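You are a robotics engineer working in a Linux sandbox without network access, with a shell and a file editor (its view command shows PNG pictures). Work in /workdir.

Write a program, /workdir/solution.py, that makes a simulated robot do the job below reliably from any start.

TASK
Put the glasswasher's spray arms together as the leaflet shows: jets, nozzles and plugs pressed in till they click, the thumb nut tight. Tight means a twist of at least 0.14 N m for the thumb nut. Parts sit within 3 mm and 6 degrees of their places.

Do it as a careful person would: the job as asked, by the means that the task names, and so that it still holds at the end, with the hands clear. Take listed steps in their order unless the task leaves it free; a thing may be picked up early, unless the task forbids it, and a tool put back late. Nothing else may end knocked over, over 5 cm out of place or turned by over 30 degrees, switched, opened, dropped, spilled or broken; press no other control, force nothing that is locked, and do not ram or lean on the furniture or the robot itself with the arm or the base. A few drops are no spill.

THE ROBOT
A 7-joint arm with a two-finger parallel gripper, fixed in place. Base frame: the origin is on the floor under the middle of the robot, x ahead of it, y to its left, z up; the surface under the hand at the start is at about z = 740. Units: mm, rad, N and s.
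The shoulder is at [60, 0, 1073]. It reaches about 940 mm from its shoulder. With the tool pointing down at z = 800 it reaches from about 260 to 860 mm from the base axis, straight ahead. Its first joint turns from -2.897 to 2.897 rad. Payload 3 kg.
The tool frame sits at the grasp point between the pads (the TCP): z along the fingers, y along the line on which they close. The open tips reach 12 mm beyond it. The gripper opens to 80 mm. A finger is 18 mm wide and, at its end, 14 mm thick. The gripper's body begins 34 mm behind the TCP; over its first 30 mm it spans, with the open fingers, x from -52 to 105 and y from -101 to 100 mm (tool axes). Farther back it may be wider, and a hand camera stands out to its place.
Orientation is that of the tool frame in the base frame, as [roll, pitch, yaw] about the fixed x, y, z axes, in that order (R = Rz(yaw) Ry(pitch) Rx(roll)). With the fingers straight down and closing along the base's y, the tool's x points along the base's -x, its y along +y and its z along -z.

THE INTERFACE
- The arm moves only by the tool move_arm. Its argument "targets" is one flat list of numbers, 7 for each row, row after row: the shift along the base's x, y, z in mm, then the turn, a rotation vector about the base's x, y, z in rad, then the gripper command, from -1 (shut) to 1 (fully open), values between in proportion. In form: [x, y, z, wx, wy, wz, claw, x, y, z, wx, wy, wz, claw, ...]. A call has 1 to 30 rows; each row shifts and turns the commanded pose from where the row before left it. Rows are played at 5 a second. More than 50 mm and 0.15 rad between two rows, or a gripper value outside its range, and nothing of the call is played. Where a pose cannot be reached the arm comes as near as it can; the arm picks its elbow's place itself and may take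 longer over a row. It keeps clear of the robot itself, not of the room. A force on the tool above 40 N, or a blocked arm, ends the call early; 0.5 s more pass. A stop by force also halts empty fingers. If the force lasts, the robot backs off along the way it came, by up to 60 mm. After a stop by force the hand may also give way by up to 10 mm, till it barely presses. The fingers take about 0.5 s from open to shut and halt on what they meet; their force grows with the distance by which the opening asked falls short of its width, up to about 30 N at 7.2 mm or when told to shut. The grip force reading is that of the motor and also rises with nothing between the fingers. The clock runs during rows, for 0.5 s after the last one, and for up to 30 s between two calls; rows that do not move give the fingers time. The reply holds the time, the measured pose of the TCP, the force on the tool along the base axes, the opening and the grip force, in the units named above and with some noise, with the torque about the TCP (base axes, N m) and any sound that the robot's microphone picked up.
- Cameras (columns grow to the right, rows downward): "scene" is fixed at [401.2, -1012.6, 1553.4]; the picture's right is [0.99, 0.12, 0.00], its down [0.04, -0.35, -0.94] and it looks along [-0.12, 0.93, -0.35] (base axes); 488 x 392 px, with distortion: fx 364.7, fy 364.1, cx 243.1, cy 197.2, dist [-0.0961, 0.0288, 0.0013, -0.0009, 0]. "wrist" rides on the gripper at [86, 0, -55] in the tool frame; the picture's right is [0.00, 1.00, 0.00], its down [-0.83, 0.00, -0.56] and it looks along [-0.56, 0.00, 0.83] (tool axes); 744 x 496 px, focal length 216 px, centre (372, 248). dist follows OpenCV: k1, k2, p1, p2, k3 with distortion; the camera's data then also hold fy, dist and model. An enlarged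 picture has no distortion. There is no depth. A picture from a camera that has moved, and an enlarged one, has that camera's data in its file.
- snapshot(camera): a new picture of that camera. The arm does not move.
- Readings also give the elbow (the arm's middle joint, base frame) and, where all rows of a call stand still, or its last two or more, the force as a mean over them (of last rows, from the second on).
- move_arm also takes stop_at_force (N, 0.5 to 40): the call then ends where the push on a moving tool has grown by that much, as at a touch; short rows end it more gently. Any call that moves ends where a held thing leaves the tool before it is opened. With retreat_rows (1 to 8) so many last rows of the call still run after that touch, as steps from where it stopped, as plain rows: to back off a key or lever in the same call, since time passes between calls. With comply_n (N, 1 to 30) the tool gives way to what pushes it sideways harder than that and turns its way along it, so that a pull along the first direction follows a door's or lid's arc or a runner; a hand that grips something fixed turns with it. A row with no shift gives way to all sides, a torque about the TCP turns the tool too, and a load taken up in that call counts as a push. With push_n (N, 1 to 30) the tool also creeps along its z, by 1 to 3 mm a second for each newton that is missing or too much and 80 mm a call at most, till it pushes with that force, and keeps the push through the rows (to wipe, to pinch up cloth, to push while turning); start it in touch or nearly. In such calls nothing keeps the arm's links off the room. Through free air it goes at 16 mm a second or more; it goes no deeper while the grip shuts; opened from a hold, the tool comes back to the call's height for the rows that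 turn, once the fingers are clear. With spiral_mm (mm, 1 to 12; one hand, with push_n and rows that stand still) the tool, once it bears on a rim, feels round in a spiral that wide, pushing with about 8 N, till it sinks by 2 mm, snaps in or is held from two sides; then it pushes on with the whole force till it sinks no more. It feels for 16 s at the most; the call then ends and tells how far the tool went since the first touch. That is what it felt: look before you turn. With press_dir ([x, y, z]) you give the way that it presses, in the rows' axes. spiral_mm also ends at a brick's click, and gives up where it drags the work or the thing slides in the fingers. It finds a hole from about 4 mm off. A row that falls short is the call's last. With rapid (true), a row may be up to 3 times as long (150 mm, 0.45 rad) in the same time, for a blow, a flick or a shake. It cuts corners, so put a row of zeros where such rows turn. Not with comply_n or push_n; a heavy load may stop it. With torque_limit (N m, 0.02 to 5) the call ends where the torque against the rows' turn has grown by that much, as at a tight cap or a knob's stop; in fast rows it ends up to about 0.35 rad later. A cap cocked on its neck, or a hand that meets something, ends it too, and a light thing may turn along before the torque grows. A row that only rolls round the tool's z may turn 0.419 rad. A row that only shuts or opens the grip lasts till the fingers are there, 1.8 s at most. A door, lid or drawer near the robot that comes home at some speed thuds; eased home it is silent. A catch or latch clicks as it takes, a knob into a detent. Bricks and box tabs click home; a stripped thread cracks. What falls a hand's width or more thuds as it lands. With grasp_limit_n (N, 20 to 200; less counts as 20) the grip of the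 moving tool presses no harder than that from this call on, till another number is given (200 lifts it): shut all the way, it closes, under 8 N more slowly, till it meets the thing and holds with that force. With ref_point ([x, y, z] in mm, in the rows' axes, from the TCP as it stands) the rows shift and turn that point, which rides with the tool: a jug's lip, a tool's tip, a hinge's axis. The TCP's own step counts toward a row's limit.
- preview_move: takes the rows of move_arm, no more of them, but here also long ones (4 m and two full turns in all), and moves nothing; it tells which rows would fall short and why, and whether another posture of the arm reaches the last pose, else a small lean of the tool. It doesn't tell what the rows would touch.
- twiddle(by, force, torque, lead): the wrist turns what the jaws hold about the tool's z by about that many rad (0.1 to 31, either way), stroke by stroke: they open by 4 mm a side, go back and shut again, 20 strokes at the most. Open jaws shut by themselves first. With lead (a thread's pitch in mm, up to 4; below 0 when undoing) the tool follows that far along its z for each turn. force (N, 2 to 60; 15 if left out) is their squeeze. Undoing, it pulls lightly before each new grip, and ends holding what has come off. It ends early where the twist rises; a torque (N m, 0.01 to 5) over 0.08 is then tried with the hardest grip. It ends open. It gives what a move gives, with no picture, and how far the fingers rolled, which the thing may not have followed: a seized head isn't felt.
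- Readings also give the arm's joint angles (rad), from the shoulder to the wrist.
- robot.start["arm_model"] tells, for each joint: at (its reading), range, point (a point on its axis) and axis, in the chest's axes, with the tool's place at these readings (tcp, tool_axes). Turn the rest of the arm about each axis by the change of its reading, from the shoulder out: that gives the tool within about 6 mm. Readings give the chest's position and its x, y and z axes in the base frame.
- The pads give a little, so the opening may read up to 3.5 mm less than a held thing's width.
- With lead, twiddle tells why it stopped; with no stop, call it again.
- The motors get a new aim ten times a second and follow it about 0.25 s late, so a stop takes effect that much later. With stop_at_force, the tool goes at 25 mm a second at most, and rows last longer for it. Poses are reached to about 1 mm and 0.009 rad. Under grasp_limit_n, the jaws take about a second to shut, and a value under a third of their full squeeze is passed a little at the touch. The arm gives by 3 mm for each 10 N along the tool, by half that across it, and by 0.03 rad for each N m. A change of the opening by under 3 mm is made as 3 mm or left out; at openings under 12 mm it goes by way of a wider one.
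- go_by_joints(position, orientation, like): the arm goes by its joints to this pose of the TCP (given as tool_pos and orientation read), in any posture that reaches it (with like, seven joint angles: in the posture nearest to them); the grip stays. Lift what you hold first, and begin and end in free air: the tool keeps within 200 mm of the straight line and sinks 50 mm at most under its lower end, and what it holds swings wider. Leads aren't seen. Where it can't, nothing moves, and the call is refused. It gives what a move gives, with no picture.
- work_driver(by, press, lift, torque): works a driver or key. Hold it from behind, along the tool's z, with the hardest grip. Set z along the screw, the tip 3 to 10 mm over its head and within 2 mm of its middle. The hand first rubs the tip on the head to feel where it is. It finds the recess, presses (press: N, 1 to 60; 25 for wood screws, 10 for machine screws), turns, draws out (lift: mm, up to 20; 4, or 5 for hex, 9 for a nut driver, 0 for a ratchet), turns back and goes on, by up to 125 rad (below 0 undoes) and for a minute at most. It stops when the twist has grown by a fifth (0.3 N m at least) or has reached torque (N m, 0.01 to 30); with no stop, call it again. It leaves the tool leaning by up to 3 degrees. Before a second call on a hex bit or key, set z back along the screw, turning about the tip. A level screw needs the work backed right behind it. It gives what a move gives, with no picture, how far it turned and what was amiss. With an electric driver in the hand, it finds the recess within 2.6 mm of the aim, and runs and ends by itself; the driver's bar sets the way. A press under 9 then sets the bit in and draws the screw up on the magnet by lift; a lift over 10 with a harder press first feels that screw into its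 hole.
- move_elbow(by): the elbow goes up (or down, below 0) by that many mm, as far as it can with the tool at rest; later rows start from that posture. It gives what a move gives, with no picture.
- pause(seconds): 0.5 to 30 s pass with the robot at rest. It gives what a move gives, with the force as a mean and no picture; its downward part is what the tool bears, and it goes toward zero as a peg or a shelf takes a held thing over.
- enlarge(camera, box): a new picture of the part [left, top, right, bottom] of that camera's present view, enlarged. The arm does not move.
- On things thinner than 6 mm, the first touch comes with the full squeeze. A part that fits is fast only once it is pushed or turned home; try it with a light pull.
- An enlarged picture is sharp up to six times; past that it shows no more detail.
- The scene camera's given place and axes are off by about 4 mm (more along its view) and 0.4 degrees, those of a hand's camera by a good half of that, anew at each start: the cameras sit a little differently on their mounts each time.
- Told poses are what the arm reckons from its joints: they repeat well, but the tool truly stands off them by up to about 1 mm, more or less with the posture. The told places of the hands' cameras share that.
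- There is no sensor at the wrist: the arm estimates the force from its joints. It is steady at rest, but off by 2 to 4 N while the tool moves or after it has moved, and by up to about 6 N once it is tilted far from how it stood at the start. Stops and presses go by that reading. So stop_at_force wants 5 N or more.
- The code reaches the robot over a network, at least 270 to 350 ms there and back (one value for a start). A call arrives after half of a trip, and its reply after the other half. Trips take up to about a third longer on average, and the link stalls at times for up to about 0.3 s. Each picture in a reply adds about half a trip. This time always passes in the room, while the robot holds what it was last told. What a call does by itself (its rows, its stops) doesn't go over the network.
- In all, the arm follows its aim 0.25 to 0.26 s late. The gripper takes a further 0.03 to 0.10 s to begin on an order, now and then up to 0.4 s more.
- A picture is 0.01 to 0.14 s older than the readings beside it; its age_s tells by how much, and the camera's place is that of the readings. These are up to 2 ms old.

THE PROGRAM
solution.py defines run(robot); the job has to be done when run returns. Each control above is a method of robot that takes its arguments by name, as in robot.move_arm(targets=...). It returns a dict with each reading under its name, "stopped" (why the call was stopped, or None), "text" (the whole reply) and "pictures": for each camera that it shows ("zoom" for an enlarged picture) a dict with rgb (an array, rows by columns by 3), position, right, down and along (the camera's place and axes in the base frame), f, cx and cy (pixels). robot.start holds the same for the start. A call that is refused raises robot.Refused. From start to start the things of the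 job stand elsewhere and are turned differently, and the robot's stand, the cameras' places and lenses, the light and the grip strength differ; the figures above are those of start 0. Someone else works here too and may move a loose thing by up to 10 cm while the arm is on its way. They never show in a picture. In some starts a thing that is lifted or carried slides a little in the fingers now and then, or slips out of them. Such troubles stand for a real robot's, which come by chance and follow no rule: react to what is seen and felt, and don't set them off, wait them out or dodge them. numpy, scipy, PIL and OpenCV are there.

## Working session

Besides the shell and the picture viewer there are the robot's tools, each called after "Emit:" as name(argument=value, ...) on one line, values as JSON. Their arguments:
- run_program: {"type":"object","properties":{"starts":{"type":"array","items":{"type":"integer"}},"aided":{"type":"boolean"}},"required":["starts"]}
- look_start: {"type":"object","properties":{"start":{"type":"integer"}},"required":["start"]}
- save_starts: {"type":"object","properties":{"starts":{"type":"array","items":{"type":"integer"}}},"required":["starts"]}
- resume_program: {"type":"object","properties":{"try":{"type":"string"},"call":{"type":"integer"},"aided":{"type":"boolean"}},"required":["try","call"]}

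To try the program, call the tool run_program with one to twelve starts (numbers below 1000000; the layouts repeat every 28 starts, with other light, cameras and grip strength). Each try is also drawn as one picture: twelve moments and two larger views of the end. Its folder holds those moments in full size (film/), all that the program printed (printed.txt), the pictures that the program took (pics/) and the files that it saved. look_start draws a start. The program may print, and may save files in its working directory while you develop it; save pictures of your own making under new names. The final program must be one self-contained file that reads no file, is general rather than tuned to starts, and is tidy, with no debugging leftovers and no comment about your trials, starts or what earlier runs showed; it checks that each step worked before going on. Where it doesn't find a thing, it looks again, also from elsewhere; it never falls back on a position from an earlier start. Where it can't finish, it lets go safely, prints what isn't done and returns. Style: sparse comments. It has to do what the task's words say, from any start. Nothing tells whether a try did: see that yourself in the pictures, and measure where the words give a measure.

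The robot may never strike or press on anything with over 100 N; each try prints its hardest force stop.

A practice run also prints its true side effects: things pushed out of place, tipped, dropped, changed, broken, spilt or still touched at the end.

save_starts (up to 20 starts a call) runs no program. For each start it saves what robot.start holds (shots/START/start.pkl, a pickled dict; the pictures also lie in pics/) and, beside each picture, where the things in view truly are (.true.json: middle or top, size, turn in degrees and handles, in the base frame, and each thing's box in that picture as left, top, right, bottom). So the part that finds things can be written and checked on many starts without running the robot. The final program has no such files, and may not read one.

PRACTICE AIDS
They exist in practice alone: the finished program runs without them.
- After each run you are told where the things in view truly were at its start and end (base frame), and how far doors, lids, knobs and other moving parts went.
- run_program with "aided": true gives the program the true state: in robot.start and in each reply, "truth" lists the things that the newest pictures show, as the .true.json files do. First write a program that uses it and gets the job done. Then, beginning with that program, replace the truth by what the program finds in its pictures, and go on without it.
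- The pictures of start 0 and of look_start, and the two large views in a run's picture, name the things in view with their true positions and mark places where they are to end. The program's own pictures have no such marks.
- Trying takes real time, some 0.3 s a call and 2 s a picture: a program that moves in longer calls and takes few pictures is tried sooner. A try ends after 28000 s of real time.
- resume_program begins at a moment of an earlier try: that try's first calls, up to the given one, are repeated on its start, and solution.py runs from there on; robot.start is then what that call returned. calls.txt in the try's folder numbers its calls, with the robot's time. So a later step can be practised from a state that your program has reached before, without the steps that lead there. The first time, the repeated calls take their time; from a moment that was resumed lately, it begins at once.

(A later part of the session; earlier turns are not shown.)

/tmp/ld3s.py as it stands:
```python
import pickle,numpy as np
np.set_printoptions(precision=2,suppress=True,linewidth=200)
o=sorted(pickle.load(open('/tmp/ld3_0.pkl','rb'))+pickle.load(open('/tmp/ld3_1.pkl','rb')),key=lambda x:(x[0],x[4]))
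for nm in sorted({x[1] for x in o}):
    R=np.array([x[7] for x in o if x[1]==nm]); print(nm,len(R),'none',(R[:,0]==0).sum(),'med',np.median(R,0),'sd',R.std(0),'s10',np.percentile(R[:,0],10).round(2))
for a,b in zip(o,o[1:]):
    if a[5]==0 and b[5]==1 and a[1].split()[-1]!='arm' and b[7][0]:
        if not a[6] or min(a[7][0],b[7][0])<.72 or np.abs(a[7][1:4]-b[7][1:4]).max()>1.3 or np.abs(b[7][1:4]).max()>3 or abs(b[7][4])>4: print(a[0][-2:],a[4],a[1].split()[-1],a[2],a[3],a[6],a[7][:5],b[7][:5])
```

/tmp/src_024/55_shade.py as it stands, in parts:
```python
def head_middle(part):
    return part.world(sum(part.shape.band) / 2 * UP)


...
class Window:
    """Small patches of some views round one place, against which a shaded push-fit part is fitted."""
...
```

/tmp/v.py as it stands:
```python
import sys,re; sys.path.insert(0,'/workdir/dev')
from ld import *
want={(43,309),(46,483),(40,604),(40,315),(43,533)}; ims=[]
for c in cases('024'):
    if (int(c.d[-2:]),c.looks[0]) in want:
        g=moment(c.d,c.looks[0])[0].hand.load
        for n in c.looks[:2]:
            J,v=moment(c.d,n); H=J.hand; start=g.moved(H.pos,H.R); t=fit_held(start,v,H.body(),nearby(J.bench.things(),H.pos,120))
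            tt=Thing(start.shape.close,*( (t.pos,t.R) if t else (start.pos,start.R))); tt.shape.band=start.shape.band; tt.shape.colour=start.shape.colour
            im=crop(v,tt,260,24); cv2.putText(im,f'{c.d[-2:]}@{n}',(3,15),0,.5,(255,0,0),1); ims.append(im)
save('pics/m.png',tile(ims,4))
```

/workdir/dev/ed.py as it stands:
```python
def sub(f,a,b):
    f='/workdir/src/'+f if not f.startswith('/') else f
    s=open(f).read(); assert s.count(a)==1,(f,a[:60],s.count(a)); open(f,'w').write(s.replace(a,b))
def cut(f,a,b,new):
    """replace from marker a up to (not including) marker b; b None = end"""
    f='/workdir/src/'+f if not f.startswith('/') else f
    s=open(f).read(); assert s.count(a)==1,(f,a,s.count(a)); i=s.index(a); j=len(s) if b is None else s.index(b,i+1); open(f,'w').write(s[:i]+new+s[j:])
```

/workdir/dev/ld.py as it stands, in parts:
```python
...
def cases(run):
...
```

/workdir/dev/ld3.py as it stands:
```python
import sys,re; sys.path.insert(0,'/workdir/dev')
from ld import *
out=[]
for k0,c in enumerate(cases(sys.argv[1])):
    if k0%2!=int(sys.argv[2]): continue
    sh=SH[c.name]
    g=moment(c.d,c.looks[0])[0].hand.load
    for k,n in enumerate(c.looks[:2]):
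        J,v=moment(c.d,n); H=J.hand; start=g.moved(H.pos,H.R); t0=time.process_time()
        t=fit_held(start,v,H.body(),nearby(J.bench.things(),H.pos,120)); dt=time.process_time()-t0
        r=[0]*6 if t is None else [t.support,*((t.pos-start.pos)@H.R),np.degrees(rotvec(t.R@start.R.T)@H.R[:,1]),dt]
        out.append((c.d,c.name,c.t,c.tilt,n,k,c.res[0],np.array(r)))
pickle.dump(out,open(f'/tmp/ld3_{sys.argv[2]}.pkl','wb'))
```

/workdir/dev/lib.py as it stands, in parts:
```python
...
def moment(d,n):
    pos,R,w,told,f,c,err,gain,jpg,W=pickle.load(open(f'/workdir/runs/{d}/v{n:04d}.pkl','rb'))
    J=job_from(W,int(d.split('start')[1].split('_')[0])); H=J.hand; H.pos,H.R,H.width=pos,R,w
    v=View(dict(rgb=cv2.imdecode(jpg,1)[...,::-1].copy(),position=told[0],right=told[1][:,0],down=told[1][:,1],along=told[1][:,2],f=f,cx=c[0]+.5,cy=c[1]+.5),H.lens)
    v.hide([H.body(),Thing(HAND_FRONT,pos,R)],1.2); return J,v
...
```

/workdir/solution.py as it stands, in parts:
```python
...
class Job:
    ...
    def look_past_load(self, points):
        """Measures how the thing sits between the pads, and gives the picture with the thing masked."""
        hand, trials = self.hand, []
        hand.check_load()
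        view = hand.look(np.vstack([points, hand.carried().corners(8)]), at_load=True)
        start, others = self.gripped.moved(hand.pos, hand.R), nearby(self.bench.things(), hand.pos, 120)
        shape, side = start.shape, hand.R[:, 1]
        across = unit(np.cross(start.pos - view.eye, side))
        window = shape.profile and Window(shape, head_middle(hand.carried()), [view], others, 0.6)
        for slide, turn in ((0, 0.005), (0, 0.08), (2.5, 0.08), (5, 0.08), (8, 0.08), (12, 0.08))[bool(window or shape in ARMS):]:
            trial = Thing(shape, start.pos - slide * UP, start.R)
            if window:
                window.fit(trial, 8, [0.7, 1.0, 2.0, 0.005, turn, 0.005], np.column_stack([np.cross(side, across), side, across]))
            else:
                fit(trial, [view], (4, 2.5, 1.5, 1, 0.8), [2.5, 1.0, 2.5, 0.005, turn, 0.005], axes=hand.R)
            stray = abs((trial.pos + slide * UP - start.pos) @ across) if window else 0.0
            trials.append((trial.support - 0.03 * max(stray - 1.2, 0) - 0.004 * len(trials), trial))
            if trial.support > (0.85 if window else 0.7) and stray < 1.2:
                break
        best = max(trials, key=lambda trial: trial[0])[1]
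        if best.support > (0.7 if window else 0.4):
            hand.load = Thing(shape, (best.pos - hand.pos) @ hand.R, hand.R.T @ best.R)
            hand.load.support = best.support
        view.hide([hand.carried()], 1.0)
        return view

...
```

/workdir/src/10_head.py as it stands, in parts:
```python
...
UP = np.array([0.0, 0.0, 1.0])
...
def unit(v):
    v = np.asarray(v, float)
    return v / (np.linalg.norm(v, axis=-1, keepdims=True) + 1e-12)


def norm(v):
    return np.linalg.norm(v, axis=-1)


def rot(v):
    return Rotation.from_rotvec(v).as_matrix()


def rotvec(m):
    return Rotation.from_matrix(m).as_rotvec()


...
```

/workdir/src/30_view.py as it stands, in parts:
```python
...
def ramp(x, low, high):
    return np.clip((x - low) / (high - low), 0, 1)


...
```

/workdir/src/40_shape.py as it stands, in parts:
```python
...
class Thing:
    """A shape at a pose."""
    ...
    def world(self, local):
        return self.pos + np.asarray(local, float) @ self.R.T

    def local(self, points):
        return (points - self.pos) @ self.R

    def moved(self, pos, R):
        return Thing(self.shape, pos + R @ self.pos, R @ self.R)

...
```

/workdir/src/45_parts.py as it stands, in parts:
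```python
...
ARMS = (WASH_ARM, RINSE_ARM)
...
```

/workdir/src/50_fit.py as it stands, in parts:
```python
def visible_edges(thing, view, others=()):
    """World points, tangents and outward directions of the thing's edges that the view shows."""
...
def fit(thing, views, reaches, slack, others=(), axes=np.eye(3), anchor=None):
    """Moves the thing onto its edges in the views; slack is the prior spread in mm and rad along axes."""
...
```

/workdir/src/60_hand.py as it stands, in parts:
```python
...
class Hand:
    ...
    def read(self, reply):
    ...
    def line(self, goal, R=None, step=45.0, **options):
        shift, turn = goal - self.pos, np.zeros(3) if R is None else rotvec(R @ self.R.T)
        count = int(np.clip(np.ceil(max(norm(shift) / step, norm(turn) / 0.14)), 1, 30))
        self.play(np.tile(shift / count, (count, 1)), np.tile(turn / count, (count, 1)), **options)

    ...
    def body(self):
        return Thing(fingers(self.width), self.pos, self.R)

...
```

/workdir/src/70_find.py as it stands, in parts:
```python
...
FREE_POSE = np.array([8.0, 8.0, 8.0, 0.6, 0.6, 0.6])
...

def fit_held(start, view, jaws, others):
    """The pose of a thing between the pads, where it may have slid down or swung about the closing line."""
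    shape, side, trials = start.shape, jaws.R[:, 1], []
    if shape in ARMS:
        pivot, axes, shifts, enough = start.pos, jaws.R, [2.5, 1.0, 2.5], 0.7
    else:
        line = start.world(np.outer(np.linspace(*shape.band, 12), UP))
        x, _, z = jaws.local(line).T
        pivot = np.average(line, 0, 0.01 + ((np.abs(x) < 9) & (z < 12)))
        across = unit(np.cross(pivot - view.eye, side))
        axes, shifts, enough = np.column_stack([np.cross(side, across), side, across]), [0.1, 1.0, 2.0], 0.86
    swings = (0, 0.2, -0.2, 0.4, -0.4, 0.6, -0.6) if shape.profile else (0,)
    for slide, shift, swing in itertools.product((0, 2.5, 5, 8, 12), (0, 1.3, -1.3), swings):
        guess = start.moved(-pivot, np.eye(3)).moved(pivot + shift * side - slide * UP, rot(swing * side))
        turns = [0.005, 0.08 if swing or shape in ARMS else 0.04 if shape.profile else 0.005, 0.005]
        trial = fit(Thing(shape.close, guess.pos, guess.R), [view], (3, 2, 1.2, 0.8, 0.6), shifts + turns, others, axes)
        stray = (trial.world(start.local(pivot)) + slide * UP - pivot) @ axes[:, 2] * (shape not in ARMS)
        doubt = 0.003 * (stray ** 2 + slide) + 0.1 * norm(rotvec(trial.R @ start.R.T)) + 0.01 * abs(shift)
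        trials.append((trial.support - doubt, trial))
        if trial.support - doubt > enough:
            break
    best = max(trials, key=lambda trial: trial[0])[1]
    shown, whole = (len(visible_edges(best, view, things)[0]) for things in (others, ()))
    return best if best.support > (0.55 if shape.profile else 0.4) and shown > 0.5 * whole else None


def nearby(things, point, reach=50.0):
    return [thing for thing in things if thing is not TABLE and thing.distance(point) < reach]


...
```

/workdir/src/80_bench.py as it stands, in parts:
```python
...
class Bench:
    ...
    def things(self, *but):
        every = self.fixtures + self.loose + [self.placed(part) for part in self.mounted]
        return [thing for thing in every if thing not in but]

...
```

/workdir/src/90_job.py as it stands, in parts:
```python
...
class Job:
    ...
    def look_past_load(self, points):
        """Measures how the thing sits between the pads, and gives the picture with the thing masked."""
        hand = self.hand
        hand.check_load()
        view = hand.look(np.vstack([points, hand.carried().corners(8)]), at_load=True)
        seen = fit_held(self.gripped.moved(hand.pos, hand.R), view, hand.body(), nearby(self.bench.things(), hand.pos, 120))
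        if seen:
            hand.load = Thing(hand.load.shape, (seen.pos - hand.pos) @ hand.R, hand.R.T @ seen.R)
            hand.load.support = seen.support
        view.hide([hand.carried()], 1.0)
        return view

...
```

View /workdir/pics/m.png

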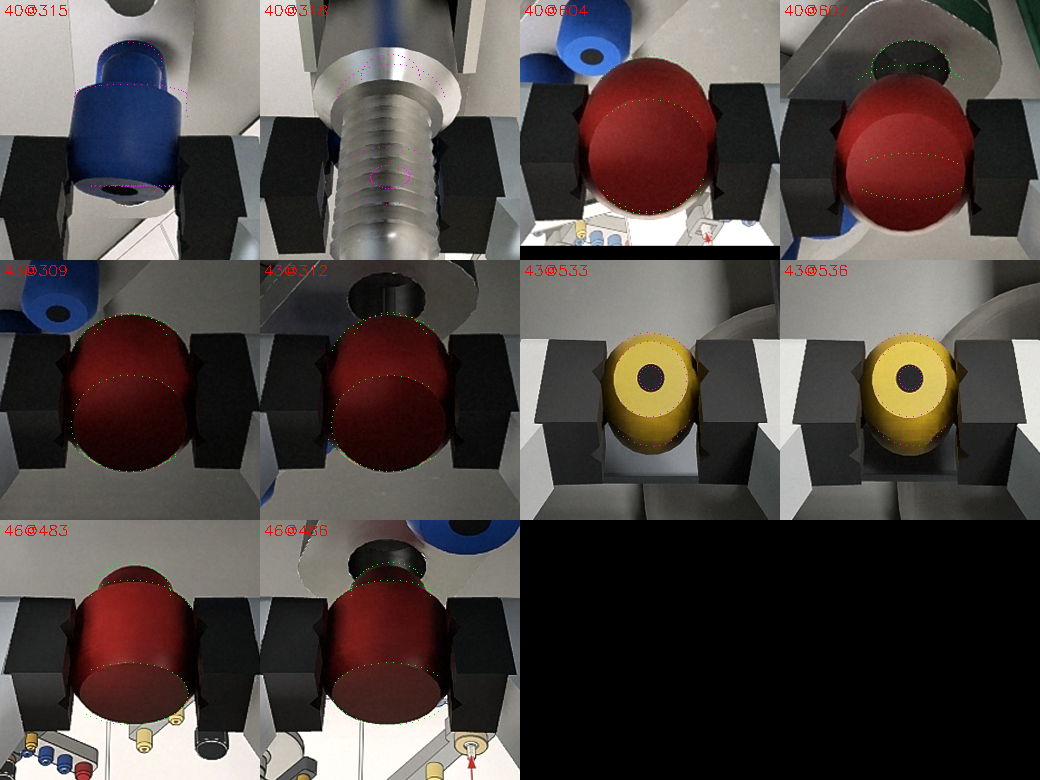

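```bash
cd /workdir && cat > /tmp/e4.py <<'E'
import sys; sys.path.insert(0,'/workdir/dev')
from ed import *
sub('70_find.py','''    for slide, shift, swing in itertools''','''    window = shape.profile and Window(shape, head_middle(start), [view], others, 0.8)
    for slide, shift, swing in itertools''')
sub('70_find.py','''        stray = (trial.world''','''        if window:
            trial.support *= ramp(window.fit(Thing(shape, trial.pos, trial.R), 0, FREE_POSE).support, 0.3, 0.95)
        stray = (trial.world''')
sub('70_find.py','enough = np.column_stack([np.cross(side, across), side, across]), [0.1, 1.0, 2.0], 0.86','enough = np.column_stack([np.cross(side, across), side, across]), [0.1, 1.0, 2.0], 0.8')
sub('70_find.py','(0.55 if shape.profile else 0.4)','0.4')
E
python3 /tmp/e4.py; python3 /tmp/v.py; export OMP_NUM_THREADS=1; (python3 dev/ld3.py 024 0 & python3 dev/ld3.py 024 1; wait); python3 /tmp/ld3s.py
```

```text
arm spacer 22 none 0 med [ 0.8  -0.06  0.04  0.   -0.02  0.13] sd [0.08 0.6  0.66 0.66 0.02 0.08] s10 0.71
bearing bush 24 none 0 med [ 0.96 -0.35  0.16  0.17  0.    0.02] sd [0.08 0.94 0.86 0.9  0.03 0.04] s10 0.83
end plug 44 none 1 med [ 0.88 -0.49 -0.41 -0.63  1.65  0.08] sd [0.16 1.26 0.8  0.92 6.59 0.85] s10 0.7
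rinse arm 22 none 0 med [ 0.96 -0.77 -0.36  0.58 -0.16  0.02] sd [0.06 0.78 0.76 1.63 0.44 0.02] s10 0.93
rinse nozzle 92 none 0 med [ 0.92 -0.11 -0.35 -0.07  0.48  0.07] sd [0.07 0.99 0.72 0.81 0.72 0.34] s10 0.81
thrust washer 20 none 0 med [ 0.92 -0.26 -0.1  -0.18  0.03  0.02] sd [0.06 0.54 0.65 0.61 0.02 0.02] s10 0.85
thumb nut 20 none 0 med [ 0.85 -0.39 -0.24  0.14  0.01  0.05] sd [0.07 0.47 0.73 0.87 0.02 0.05] s10 0.77
wash arm 24 none 0 med [ 0.92 -0.15  0.22  0.83 -0.18  0.03] sd [0.06 0.66 0.49 1.44 0.62 0.01] s10 0.88
wash jet 150 none 17 med [ 0.9  -0.04 -0.2  -0.03  0.63  0.09] sd [0.3  0.52 0.71 0.74 0.95 0.7 ] s10 0.0
40 50 bush 0 45 False [ 0.65 -0.14 -1.42 -0.21  0.  ] [ 0.85  0.21 -1.45  0.3  -0.01]
40 284 jet 0 0 True [ 0.94 -0.74 -1.91 -1.09  0.64] [ 0.85  0.61 -0.77 -1.32  1.45]
40 657 spacer 0 45 True [ 0.67 -0.08 -0.16 -0.12  0.  ] [ 0.82 -0.05 -0.04 -0.09 -0.  ]
40 785 nozzle 90 76 False [ 0.93 -1.68 -0.75 -2.36 -0.87] [ 0.96 -1.57 -0.99 -2.2  -1.11]
41 29 bush 0 45 True [ 0.94 -1.76  0.85  1.76  0.  ] [0.98 0.14 0.32 0.21 0.02]
41 105 jet 43 -12 True [ 0.59 -1.17  0.3   0.9  -0.74] [ 0.59 -1.25  0.66  0.77 -0.79]
41 135 jet 44 0 True [0.85 0.16 0.42 0.24 0.45] [0.67 0.39 0.67 0.61 0.26]
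41 286 plug 90 68 True [ 1.   -3.33 -0.28 -0.45 -1.64] [ 1.   -3.15 -0.31 -0.19 -0.74]
42 285 jet 0 12 False [0 0 0 0 0] [0.73 0.77 0.5  1.29 1.26]
42 487 jet 0 24 True [ 0.47 -0.14 -0.18  1.54  1.83] [ 0.74 -0.08  0.46  1.63  2.57]
43 175 jet 0 12 False [ 0.8  -1.05  0.25 -1.47  2.19] [ 0.76 -1.09  0.27 -1.52  1.55]
43 309 plug 0 0 True [  0.71  -3.29   1.15  -1.09 -16.77] [  0.79  -3.42   1.74  -1.27 -16.32]
43 533 nozzle 91 68 True [ 0.87 -5.7  -0.23  0.46  2.  ] [ 0.85 -5.47 -0.19  0.8   2.16]
44 29 bush 0 39 True [ 0.98 -2.95  0.2   0.13 -0.01] [ 0.84 -1.06  0.27 -1.38 -0.01]
44 583 nozzle 0 0 True [0.66 0.08 0.12 0.12 0.19] [0.94 0.17 0.03 0.25 0.92]
44 653 nut 0 0 True [ 0.58 -0.13  0.17 -0.19 -0.  ] [ 0.73 -0.41 -0.81 -0.58  0.02]
45 79 jet 0 12 False [ 0.75 -1.04 -0.45 -1.56  0.92] [ 0.76 -0.97 -0.52 -1.46  1.39]
46 78 jet 89 84 False [ 0.84 -0.14  0.79 -0.21 -0.45] [ 0.89 -0.17  0.77 -0.25 -0.62]
46 448 plug 90 68 True [ 0.9   0.97 -0.94  1.66 11.81] [ 0.97  0.75 -1.11  1.37 10.18]
46 483 plug 0 0 False [ 0.58 -0.7  -1.48 -0.98  2.12] [ 0.59 -0.92  0.65 -1.3   2.  ]
46 595 nozzle 91 76 True [ 0.96 -1.82 -0.75  1.46  0.36] [ 0.89  0.28 -0.88  0.4   0.57]
46 745 washer 0 0 True [ 0.75 -1.59 -0.44  0.34 -0.04] [ 0.85 -0.22 -0.09 -0.29  0.02]
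47 29 bush 0 12 True [0.82 0.03 0.34 0.05 0.02] [ 0.91 -1.84  0.63  0.63  0.06]
47 74 jet 43 -12 True [ 0.72 -0.91  0.49  2.75 -0.55] [ 0.65 -0.12  0.49  1.71 -0.05]
47 250 jet 0 0 False [ 0.78 -0.34  0.68  1.51 -0.05] [0.68 0.76 0.57 1.07 1.26]
48 279 plug 0 0 True [ 0.67  1.39 -0.5  -0.63  7.84] [ 0.71  0.92 -0.41 -1.28  4.62]
48 351 spacer 0 39 True [ 0.76 -0.28 -0.49 -0.37 -0.02] [ 0.8  -1.97 -0.46  1.43 -0.02]
49 395 spacer 0 39 True [ 0.69  0.07  0.39  0.09 -0.01] [ 0.71  0.44  0.64  0.59 -0.03]
49 500 nozzle 0 0 True [ 0.79 -1.32  0.01  0.62 -0.25] [ 0.79  1.17  0.1  -1.2   1.25]
49 532 nozzle 0 0 True [ 0.8  -1.41 -0.43  0.68  0.09] [ 0.71 -1.4  -0.32  0.69  0.09]
50 379 plug 90 68 True [ 0.98  0.79 -0.68  1.42 10.22] [ 0.98  0.45 -0.38  0.97  6.84]
51 272 plug 0 0 True [ 0.82 -0.96 -0.89  1.15  1.86] [ 0.85 -0.18 -0.77 -0.26  1.45]
51 596 nut 0 0 True [ 0.83 -1.37 -1.44  2.94  0.02] [ 0.77 -0.05 -0.61 -0.08  0.01]
```

View /workdir/pics/m.png

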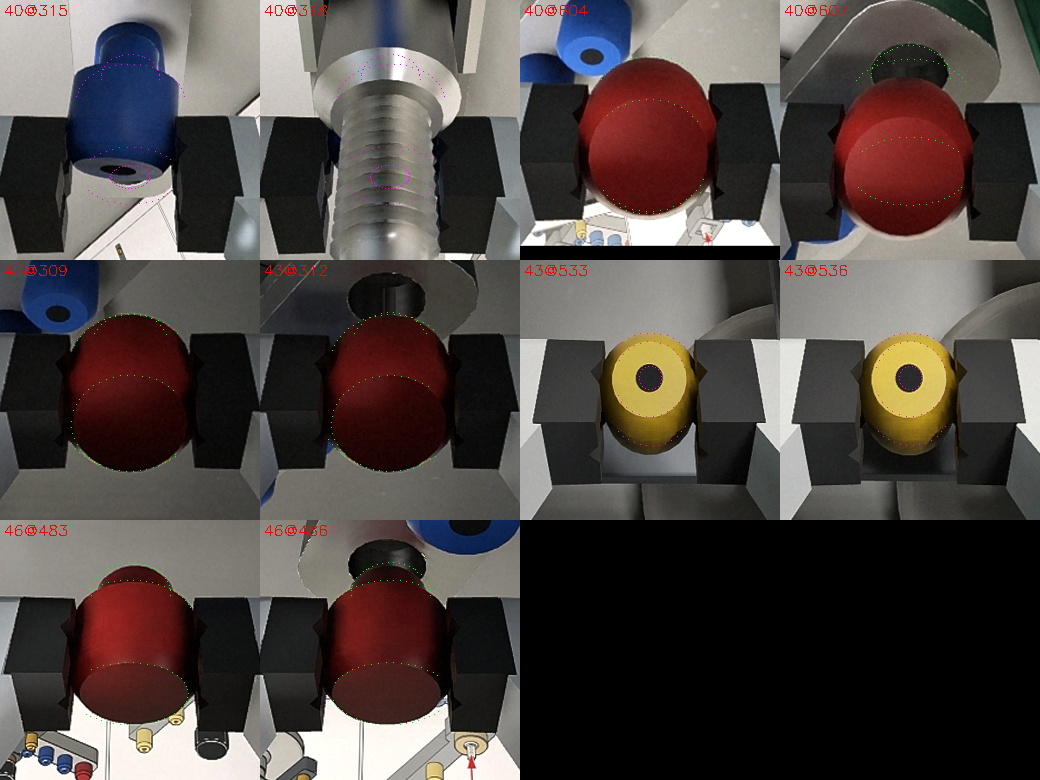

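```bash
cd /workdir && cat > /tmp/e5.py <<'E'
import sys; sys.path.insert(0,'/workdir/dev')
from ed import *
cut('70_find.py','''    window = shape.profile and Window(shape, head_middle(start), [view], others, 0.8)''','    shown, whole =','''    for slide, shift, swing in itertools.product((0, 2.5, 5, 8, 12), (0, 1.3, -1.3), swings):
        guess = start.moved(-pivot, np.eye(3)).moved(pivot + shift * side - slide * UP, rot(swing * side))
        turns = [0.005, 0.08 if swing or shape in ARMS else 0.04 if shape.profile else 0.005, 0.005]
        trial = fit(Thing(shape.close, guess.pos, guess.R), [view], (3, 2, 1.2, 0.8, 0.6), shifts + turns, others, axes)
        stray = (trial.world(start.local(pivot)) + slide * UP - pivot) @ axes[:, 2] * (shape not in ARMS)
        doubt = 0.003 * (stray ** 2 + slide) + 0.1 * norm(rotvec(trial.R @ start.R.T)) + 0.01 * abs(shift)
        trials.append((trial.support - doubt, trial))
        if trial.support - doubt > enough:
            break
    if shape.profile and trials[-1][0] <= enough:
        window = Window(shape, head_middle(start), [view], others, 0.8)
        trials = [(score + window.fit(Thing(shape, trial.pos, trial.R), 0, FREE_POSE).support, trial) for score, trial in trials]
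    best = max(trials, key=lambda trial: trial[0])[1]
''')
sub('70_find.py','[0.1, 1.0, 2.0], 0.8','[0.1, 1.0, 2.0], 0.85')
E
python3 /tmp/e5.py; python3 /tmp/v.py; export OMP_NUM_THREADS=1; (python3 dev/ld3.py 024 0 & python3 dev/ld3.py 024 1; wait); python3 /tmp/ld3s.py | grep -vE "bush|spacer|nut"
```

```text
end plug 44 none 0 med [ 0.95 -0.49 -0.41 -0.66  1.65  0.02] sd [0.09 1.24 0.79 0.91 6.72 0.53] s10 0.75
rinse arm 22 none 0 med [ 0.96 -0.77 -0.36  0.58 -0.16  0.02] sd [0.06 0.78 0.76 1.63 0.44 0.01] s10 0.93
rinse nozzle 92 none 0 med [ 0.98 -0.11 -0.35 -0.11  0.5   0.02] sd [0.03 0.96 0.72 0.79 0.72 0.14] s10 0.94
thrust washer 20 none 0 med [ 0.92 -0.3  -0.1  -0.18  0.03  0.01] sd [0.06 0.59 0.68 0.63 0.02 0.02] s10 0.85
wash arm 24 none 0 med [ 0.92 -0.15  0.22  0.83 -0.18  0.02] sd [0.06 0.66 0.49 1.44 0.62 0.01] s10 0.88
wash jet 150 none 8 med [ 0.96 -0.04 -0.29 -0.05  0.72  0.02] sd [0.22 0.65 0.72 0.68 2.83 0.23] s10 0.88
40 444 jet 0 12 False [ 0.92 -0.47 -0.9  -0.71  0.67] [ 0.89 -0.36 -0.83 -0.55  0.42]
40 604 plug 0 0 True [  0.7   -5.18  -0.44  -3.48 -27.99] [ 0.6   1.08 -0.26 -0.91 10.13]
40 785 nozzle 90 76 False [ 0.99 -1.68 -0.75 -2.36 -0.87] [ 0.98 -1.57 -0.99 -2.2  -1.11]
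41 286 plug 90 68 True [ 1.   -3.33 -0.28 -0.45 -1.64] [ 1.   -3.15 -0.31 -0.19 -0.74]
41 352 plug 90 68 True [ 0.91  0.66 -0.09  0.95 -1.38] [ 0.88  0.25  0.57 -0.35 -5.32]
42 285 jet 0 12 False [0.89 0.5  0.44 0.84 0.68] [0.94 0.77 0.5  1.29 1.26]
43 175 jet 0 12 False [ 0.9  -1.05  0.25 -1.47  2.19] [ 0.95 -1.09  0.27 -1.52  1.55]
43 309 plug 0 0 True [  0.87  -3.29   1.15  -1.09 -16.77] [  0.88  -2.52   1.82  -1.61 -14.97]
43 533 nozzle 91 68 True [ 0.89 -5.7  -0.23  0.46  2.  ] [ 0.93 -5.43 -0.31  0.84  2.13]
45 79 jet 0 12 False [ 0.96 -1.04 -0.45 -1.56  0.92] [ 0.98 -0.97 -0.52 -1.46  1.39]
46 78 jet 89 84 False [ 1.   -0.09  0.8   0.84  3.37] [ 0.89 -0.17  0.77 -0.25 -0.62]
46 448 plug 90 68 True [ 0.9   0.97 -0.94  1.66 11.81] [ 0.98  0.75 -1.11  1.37 10.18]
46 483 plug 0 0 False [ 0.75 -0.7  -1.48 -0.98  2.12] [ 0.71 -0.92  0.65 -1.3   2.  ]
46 595 nozzle 91 76 True [ 1.   -1.82 -0.75  1.46  0.36] [ 0.96  0.28 -0.88  0.4   0.57]
46 745 washer 0 0 True [ 0.75 -1.59 -0.44  0.34 -0.04] [ 0.85 -0.22 -0.09 -0.29  0.02]
47 250 jet 0 0 False [ 0.96  0.55  0.7   0.78 -0.19] [0.99 0.76 0.57 1.07 1.26]
48 279 plug 0 0 True [ 0.72  1.39 -0.5  -0.63  7.84] [ 0.75  0.92 -0.41 -1.28  4.62]
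50 379 plug 90 68 True [ 1.    0.79 -0.68  1.42 10.22] [ 0.99  0.45 -0.38  0.97  6.84]
51 272 plug 0 0 True [ 0.84 -0.96 -0.89  1.15  1.86] [ 0.87 -0.18 -0.77 -0.26  1.45]
```

View /workdir/pics/m.png

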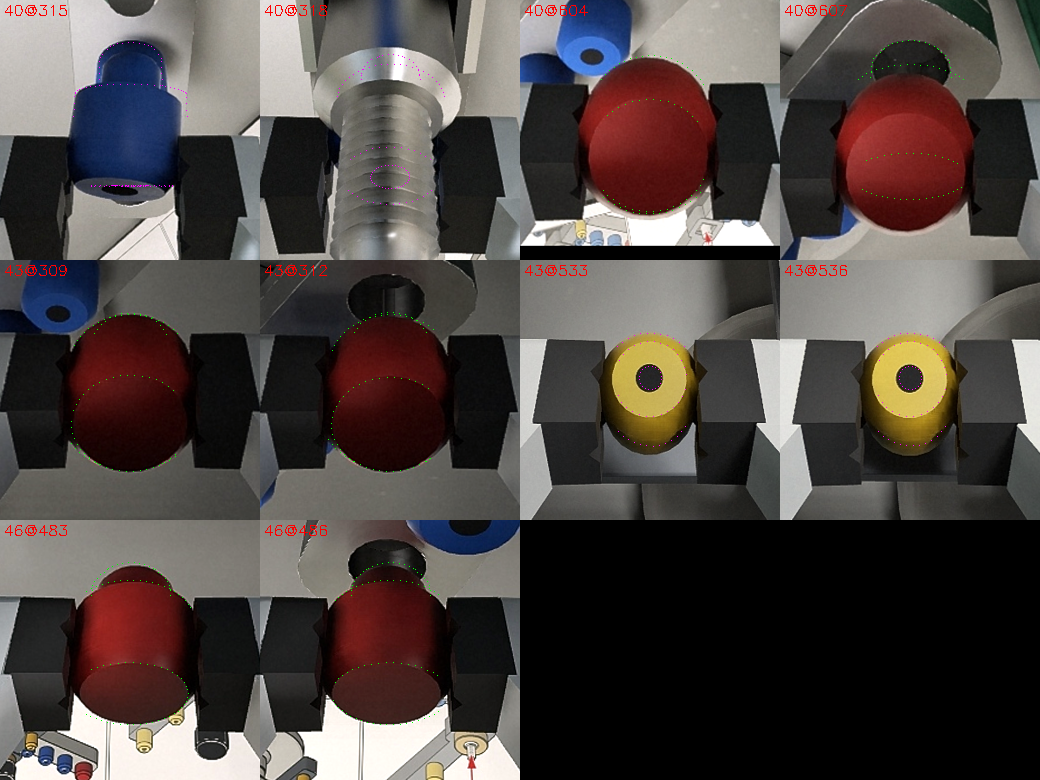

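```bash
cd /workdir && cat > /tmp/v2.py <<'E'
import sys,re; sys.path.insert(0,'/workdir/dev')
import lib
from ld import *
src=open('/workdir/src/70_find.py').read(); src=src[src.index('def fit_held'):src.index('def nearby')].replace('    best = max(','    return trials\n    best = max(')
exec(src)
want={(40,604),(40,315),(46,483)}; ims=[]
for c in cases('024'):
    if (int(c.d[-2:]),c.looks[0]) in want:
        g=moment(c.d,c.looks[0])[0].hand.load
        for n in c.looks[:2]:
            if n==318: continue
            J,v=moment(c.d,n); H=J.hand; start=g.moved(H.pos,H.R); T=fit_held(start,v,H.body(),nearby(J.bench.things(),H.pos,120))
            print(n,g.pos)
            for s,t in sorted(T,key=lambda x:-x[0])[:6]: print('  ',round(s,2),round(t.support,2),(t.pos-start.pos)@H.R,np.degrees(rotvec(t.R@start.R.T)@H.R[:,1]).round(1))
            w=Window(start.shape,head_middle(start),[v],nearby(J.bench.things(),H.pos,120),0.6)
            for sw in (0,.3,-.3):
                t=w.fit(Thing(start.shape,start.pos,rot(sw*H.R[:,1])@start.R),20,[3,3,3,.1,.5,.1],H.R); print('   W',round(t.support,2),(t.pos-start.pos)@H.R,np.degrees(rotvec(t.R@start.R.T)@H.R).round(1))
                t=fit(Thing(start.shape.close,t.pos,t.R),[v],(3,2,1.2,.8,.6,.6),[3,3,3,.1,.3,.1],(),H.R); print('   E',round(t.support,2),(t.pos-start.pos)@H.R,np.degrees(rotvec(t.R@start.R.T)@H.R).round(1))
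E
python3 /tmp/v2.py
```

```text
315 [ 5.96  0.   16.16]
   0.72 0.79 [ 5.58 -0.37  1.76] 33.3
   0.69 0.73 [ 3.4  -0.92  1.75] 22.3
   0.68 0.72 [ 1.98 -1.01  2.62] 18.2
   0.68 0.78 [3.63 0.01 4.6 ] 34.8
   0.68 0.73 [ 1.97 -1.29  2.61] 18.5
   0.66 0.77 [3.63 0.31 4.6 ] 34.5
   W 0.0 [ 1.79 -0.89  3.07] [ 1.9 11.8 -0.1]
   E 0.93 [ 2.06 -1.14  2.67] [-3.8 21.   1.4]
   W 0.0 [ 1.11 -1.03  3.65] [ 0.8 16.6 -0.2]
   E 0.9 [ 1.36 -0.98  3.11] [-4.3 20.7  0.8]
   W 0.0 [ 2.23 -0.89  3.3 ] [0.6 1.5 0.3]
   E 0.59 [ 3.71 -0.39  1.96] [2.4 3.5 0.1]
604 [ 3.07  0.   14.95]
   1.58 0.7 [-5.18 -0.44 -3.48] -28.0
   1.52 0.66 [-5.14 -1.33 -3.43] -26.9
   1.38 0.56 [-6.14 -0.93 -3.6 ] -43.3
   1.33 0.48 [-6.08 -0.9  -3.51] -41.5
   1.08 0.33 [-3.84  1.52 -1.59] -24.3
   1.08 0.32 [-5.2   1.44 -2.28] -34.9
   W 0.96 [-6.07 -0.9  -2.01] [  3.7 -18.    0.4]
   E 0.78 [-5.79 -1.42 -2.46] [  4.4 -17.4   0.4]
   W 0.96 [-6.66 -0.99 -1.58] [  3.8 -12.7  -0.2]
   E 0.77 [-5.86 -1.42 -2.39] [  4.4 -17.2  -0.1]
   W 0.95 [-5.85 -0.73 -4.49] [ -0.4 -43.3  -0.1]
   E 0.87 [-6.5  -0.95 -3.18] [  0.8 -30.8   0.2]
607 [ 3.07  0.   14.95]
   1.29 0.6 [ 1.08 -0.26 -0.91] 10.1
   1.28 0.46 [-3.82 -0.97 -1.57] -21.4
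   1.27 0.6 [-0.52 -0.26  1.37] -7.7
   1.24 0.53 [ 0.19 -0.16  0.26] -0.1
   1.23 0.6 [ 3.39  0.35 -3.11] 24.7
   1.23 0.55 [ 0.2  -0.01  0.28] -0.2
   W 0.94 [-4.33 -1.18 -2.1 ] [ 0.9 -8.4  0.2]
   E 0.77 [-5.28 -1.63 -2.66] [  4.3 -16.7   1. ]
   W 0.94 [-5.09 -1.12 -1.73] [ 1.6 -4.  -0.1]
   E 0.8 [-5.36 -1.4  -2.44] [  3.1 -15.4   0.4]
   W 0.93 [-5.73 -0.94 -4.12] [ -1.6 -42.3  -0.1]
   E 0.61 [-5.54 -1.05 -4.45] [ -0.3 -39.7   0.4]
483 [-1.14  0.   13.65]
   1.53 0.75 [-0.7  -1.48 -0.98] 2.1
   1.47 0.66 [-0.7   0.24 -0.99] 1.6
   1.44 0.67 [ 0.59 -1.4  -1.44] 4.2
   1.43 0.71 [-2.81 -0.69  0.48] -7.8
   1.43 0.63 [ 0.61 -0.85 -1.41] 5.1
   1.4 0.7 [-1.67 -0.64 -0.39] -11.7
   W 0.83 [-2.84 -0.12  0.51] [0.6 3.2 0.1]
   E 0.98 [-3.67 -0.77  0.91] [-1.1  1.9  0.1]
   W 0.83 [-3.95 -0.3   1.29] [ 0.3  3.7 -0. ]
   E 0.98 [-3.76 -0.77  0.98] [-1.1  1.9 -0.1]
   W 0.83 [-1.5   0.27 -0.27] [0.7 3.1 0.9]
   E 0.94 [-3.54 -0.78  0.81] [-1.   1.9  0.9]
486 [-1.14  0.   13.65]
   1.52 0.71 [-0.92  0.65 -1.3 ] 2.0
   1.42 0.69 [-1.87 -0.   -0.69] -11.3
   1.41 0.7 [-1.87 -0.17 -0.68] -11.5
   1.39 0.67 [-1.91  0.34 -0.73] -12.8
   1.37 0.56 [-0.75  0.09 -1.06] -1.2
   1.34 0.55 [-0.78 -0.32 -1.11] -0.9
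   W 0.85 [-2.54  0.5  -0.03] [-0.9  2.4  0.2]
   E 0.96 [-2.91 -0.03 -0.04] [-0.2  2.2  0.2]
   W 0.85 [-3.38  0.26  0.57] [-1.5  2.7  0.2]
   E 0.95 [-3.15 -0.06  0.11] [-0.2  2.1  0.2]
   W 0.84 [-1.36  0.74 -0.71] [-0.9  2.5  0.5]
   E 0.96 [-2.79 -0.07 -0.13] [0.1 2.3 0.6]
```

```bash
cd /workdir && cat > /tmp/e6.py <<'E'
import sys; sys.path.insert(0,'/workdir/dev')
from ed import *
cut('70_find.py','def fit_held(','def nearby(','''def fit_held(start, view, side, others):
    """The pose of a thing between the pads, where it may have slid down or swung about the closing line."""
    shape, trials = start.shape, []
    across = unit(np.cross(start.pos - view.eye, side))
    axes = np.column_stack([np.cross(side, across), side, across])
    # Size tells little about depth, so guesses that fix the depth come first.
    firm = [0.1, 1.0, 2.0, 0.005, 0.04 if shape.profile else 0.005, 0.005]
    free = [3.0, 2.0, 3.0, 0.05, 0.3, 0.05] if shape.profile else [2.5, 1.0, 2.5, 0.005, 0.08, 0.005]
    guesses = [(firm, slide, 0) for slide in (0, 2.5, 5, 8, 12) if shape not in ARMS]
    guesses += [(free, slide, swing) for swing in (0, 0.3, -0.3)[:3 if shape.profile else 1] for slide in (0, 4, 8, 12)]
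    window = shape.profile and Window(shape, head_middle(start), [view], others, 0.8)
    for spread, slide, swing in guesses:
        guess = Thing(shape, start.pos - slide * UP, rot(swing * side) @ start.R)
        if window and spread is free:
            window.fit(guess, 15, spread, axes)
        trial = fit(Thing(shape.close, guess.pos, guess.R), [view], (3, 2, 1.2, 0.8, 0.6, 0.6), spread, others, axes)
        stray = abs((trial.pos - guess.pos) @ across) if spread is firm else 0.0
        trials.append((trial.support - 0.004 * stray ** 2 - 0.003 * slide - 0.07 * (spread is free), trial))
        if trial.support > 0.86 and stray < 2:
            break
    best = max(trials, key=lambda trial: trial[0])[1]
    shown, whole = (len(visible_edges(best, view, things)[0]) for things in (others, ()))
    return best if best.support > (0.55 if shape.profile else 0.4) and shown > 0.5 * whole else None


''')
sub('90_job.py','view, hand.body(), nearby(','view, hand.R[:, 1], nearby(')
sub('/tmp/v.py','v,H.body(),','v,H.R[:,1],'); sub('/workdir/dev/ld3.py','v,H.body(),','v,H.R[:,1],')
E
python3 /tmp/e6.py; python3 /tmp/v.py; export OMP_NUM_THREADS=1; (python3 dev/ld3.py 024 0 & python3 dev/ld3.py 024 1; wait); python3 /tmp/ld3s.py
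```

```text
arm spacer 22 none 0 med [ 0.94  0.29  0.08 -0.82 -0.44  0.06] sd [0.05 0.73 0.7  0.89 0.48 0.03] s10 0.88
bearing bush 24 none 0 med [ 0.98 -0.52  0.1   0.26  0.01  0.02] sd [0.05 1.25 0.88 0.96 0.24 0.02] s10 0.89
end plug 44 none 0 med [ 0.95 -0.69 -0.4  -0.51  1.35  0.07] sd [0.04 1.85 0.74 1.27 7.42 0.1 ] s10 0.89
rinse arm 22 none 0 med [ 0.96 -0.76 -0.36  0.58 -0.16  0.02] sd [0.02 0.77 0.76 2.18 0.18 0.01] s10 0.94
rinse nozzle 92 none 0 med [ 0.98 -0.12 -0.36 -0.14  0.52  0.05] sd [0.03 0.82 0.73 0.83 0.74 0.02] s10 0.94
thrust washer 20 none 0 med [ 0.97 -0.38 -0.11  0.08  0.04  0.02] sd [0.04 0.8  0.67 0.63 0.54 0.03] s10 0.91
thumb nut 20 none 0 med [ 0.88 -0.78 -0.14  0.54  0.05  0.05] sd [0.04 0.79 0.63 0.85 1.16 0.02] s10 0.85
wash arm 24 none 0 med [ 0.92 -0.2   0.22  0.88 -0.13  0.02] sd [0.03 0.67 0.48 1.76 0.57 0.01] s10 0.88
wash jet 150 none 8 med [ 0.96 -0.05 -0.29 -0.05  0.71  0.08] sd [0.22 0.65 0.71 0.66 1.86 0.06] s10 0.88
40 50 bush 0 45 False [ 0.98  1.54 -1.49 -0.83  0.76] [ 0.98  1.79 -1.69 -0.37  0.95]
40 444 jet 0 12 False [ 0.91 -0.51 -0.9  -0.69  0.64] [ 0.88 -0.39 -0.83 -0.53  0.4 ]
40 604 plug 0 0 True [  0.8   -6.68  -0.91  -3.03 -30.8 ] [  0.86  -6.64  -1.    -2.99 -30.74]
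40 785 nozzle 90 76 False [ 0.99 -1.62 -0.76 -2.4  -0.88] [ 0.88 -3.13 -0.86 -0.41  0.76]
40 936 nozzle 0 0 True [ 0.88 -0.66 -0.29 -0.85  1.36] [ 0.98  1.02 -0.16 -1.93  2.3 ]
41 29 bush 0 45 True [ 0.96 -1.76  0.84  1.77  0.  ] [0.98 0.14 0.32 0.21 0.02]
41 286 plug 90 68 True [ 1.   -3.31 -0.29 -0.46 -1.59] [ 1.   -3.11 -0.31 -0.18 -0.04]
41 352 plug 90 68 True [ 0.93  0.65 -0.09  0.96 -1.39] [ 0.97 -1.65  0.06  1.82 -1.32]
42 285 jet 0 12 False [0.89 0.55 0.44 0.82 0.7 ] [0.94 0.82 0.5  1.23 1.17]
43 175 jet 0 12 False [ 0.91 -1.12  0.24 -1.42  2.21] [ 0.95 -1.18  0.28 -1.5   1.42]
43 309 plug 0 0 True [  0.88  -4.18   1.03  -0.18 -14.95] [  0.92  -4.19   1.48  -0.71 -16.04]
45 79 jet 0 12 False [ 0.96 -1.11 -0.46 -1.51  0.96] [ 0.98 -1.04 -0.52 -1.41  1.4 ]
46 78 jet 89 84 False [ 1.   -1.74  0.78  1.43  1.07] [ 0.89 -0.17  0.77 -0.25 -0.63]
46 483 plug 0 0 False [ 0.96 -3.67 -0.77  0.91  2.03] [ 0.96 -2.87 -0.   -0.06  2.27]
46 595 nozzle 91 76 True [ 1.   -1.84 -0.75  1.48  0.39] [ 0.96  0.27 -0.87  0.4   0.56]
46 745 washer 0 0 True [ 1.   -2.3  -0.57  0.25  1.99] [ 0.85 -0.23 -0.09 -0.28  0.02]
47 250 jet 0 0 False [ 0.96  0.57  0.68  0.72 -0.25] [0.99 0.82 0.57 1.03 1.25]
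48 279 plug 0 0 True [ 0.96  2.75 -0.68 -3.59  1.74] [ 0.94  2.92 -0.55 -3.64  1.63]
48 658 nut 0 0 True [ 0.99  1.87 -0.21 -1.21  1.85] [ 0.85  0.03 -0.52  0.03 -0.02]
49 79 jet 90 76 True [ 1.   -3.18  1.34 -0.51 -0.32] [ 0.93 -3.1   1.01 -0.35  0.28]
49 213 jet 0 12 True [ 0.92 -3.05  0.46  0.22  0.97] [ 0.92 -0.93  0.51 -1.15  1.52]
49 469 nozzle 92 68 True [ 1.   -3.39  0.22 -0.53  0.14] [ 1.   -1.23  0.5  -1.7   0.23]
49 633 nut 0 0 True [ 0.94 -0.21  0.17 -0.62  1.75] [ 0.86 -1.34 -0.18  0.78 -0.04]
50 792 nut 0 0 True [ 0.91 -1.23 -0.74  1.05  0.03] [ 0.89  0.2  -0.45  0.24  0.01]
51 29 bush 0 39 True [ 0.98 -1.47 -1.33  2.07 -0.02] [ 0.94  0.3  -1.53  0.41 -0.  ]
51 272 plug 0 0 True [ 0.94 -2.8  -0.35  2.32  2.2 ] [ 0.88 -0.21 -0.75 -0.26  1.41]
```

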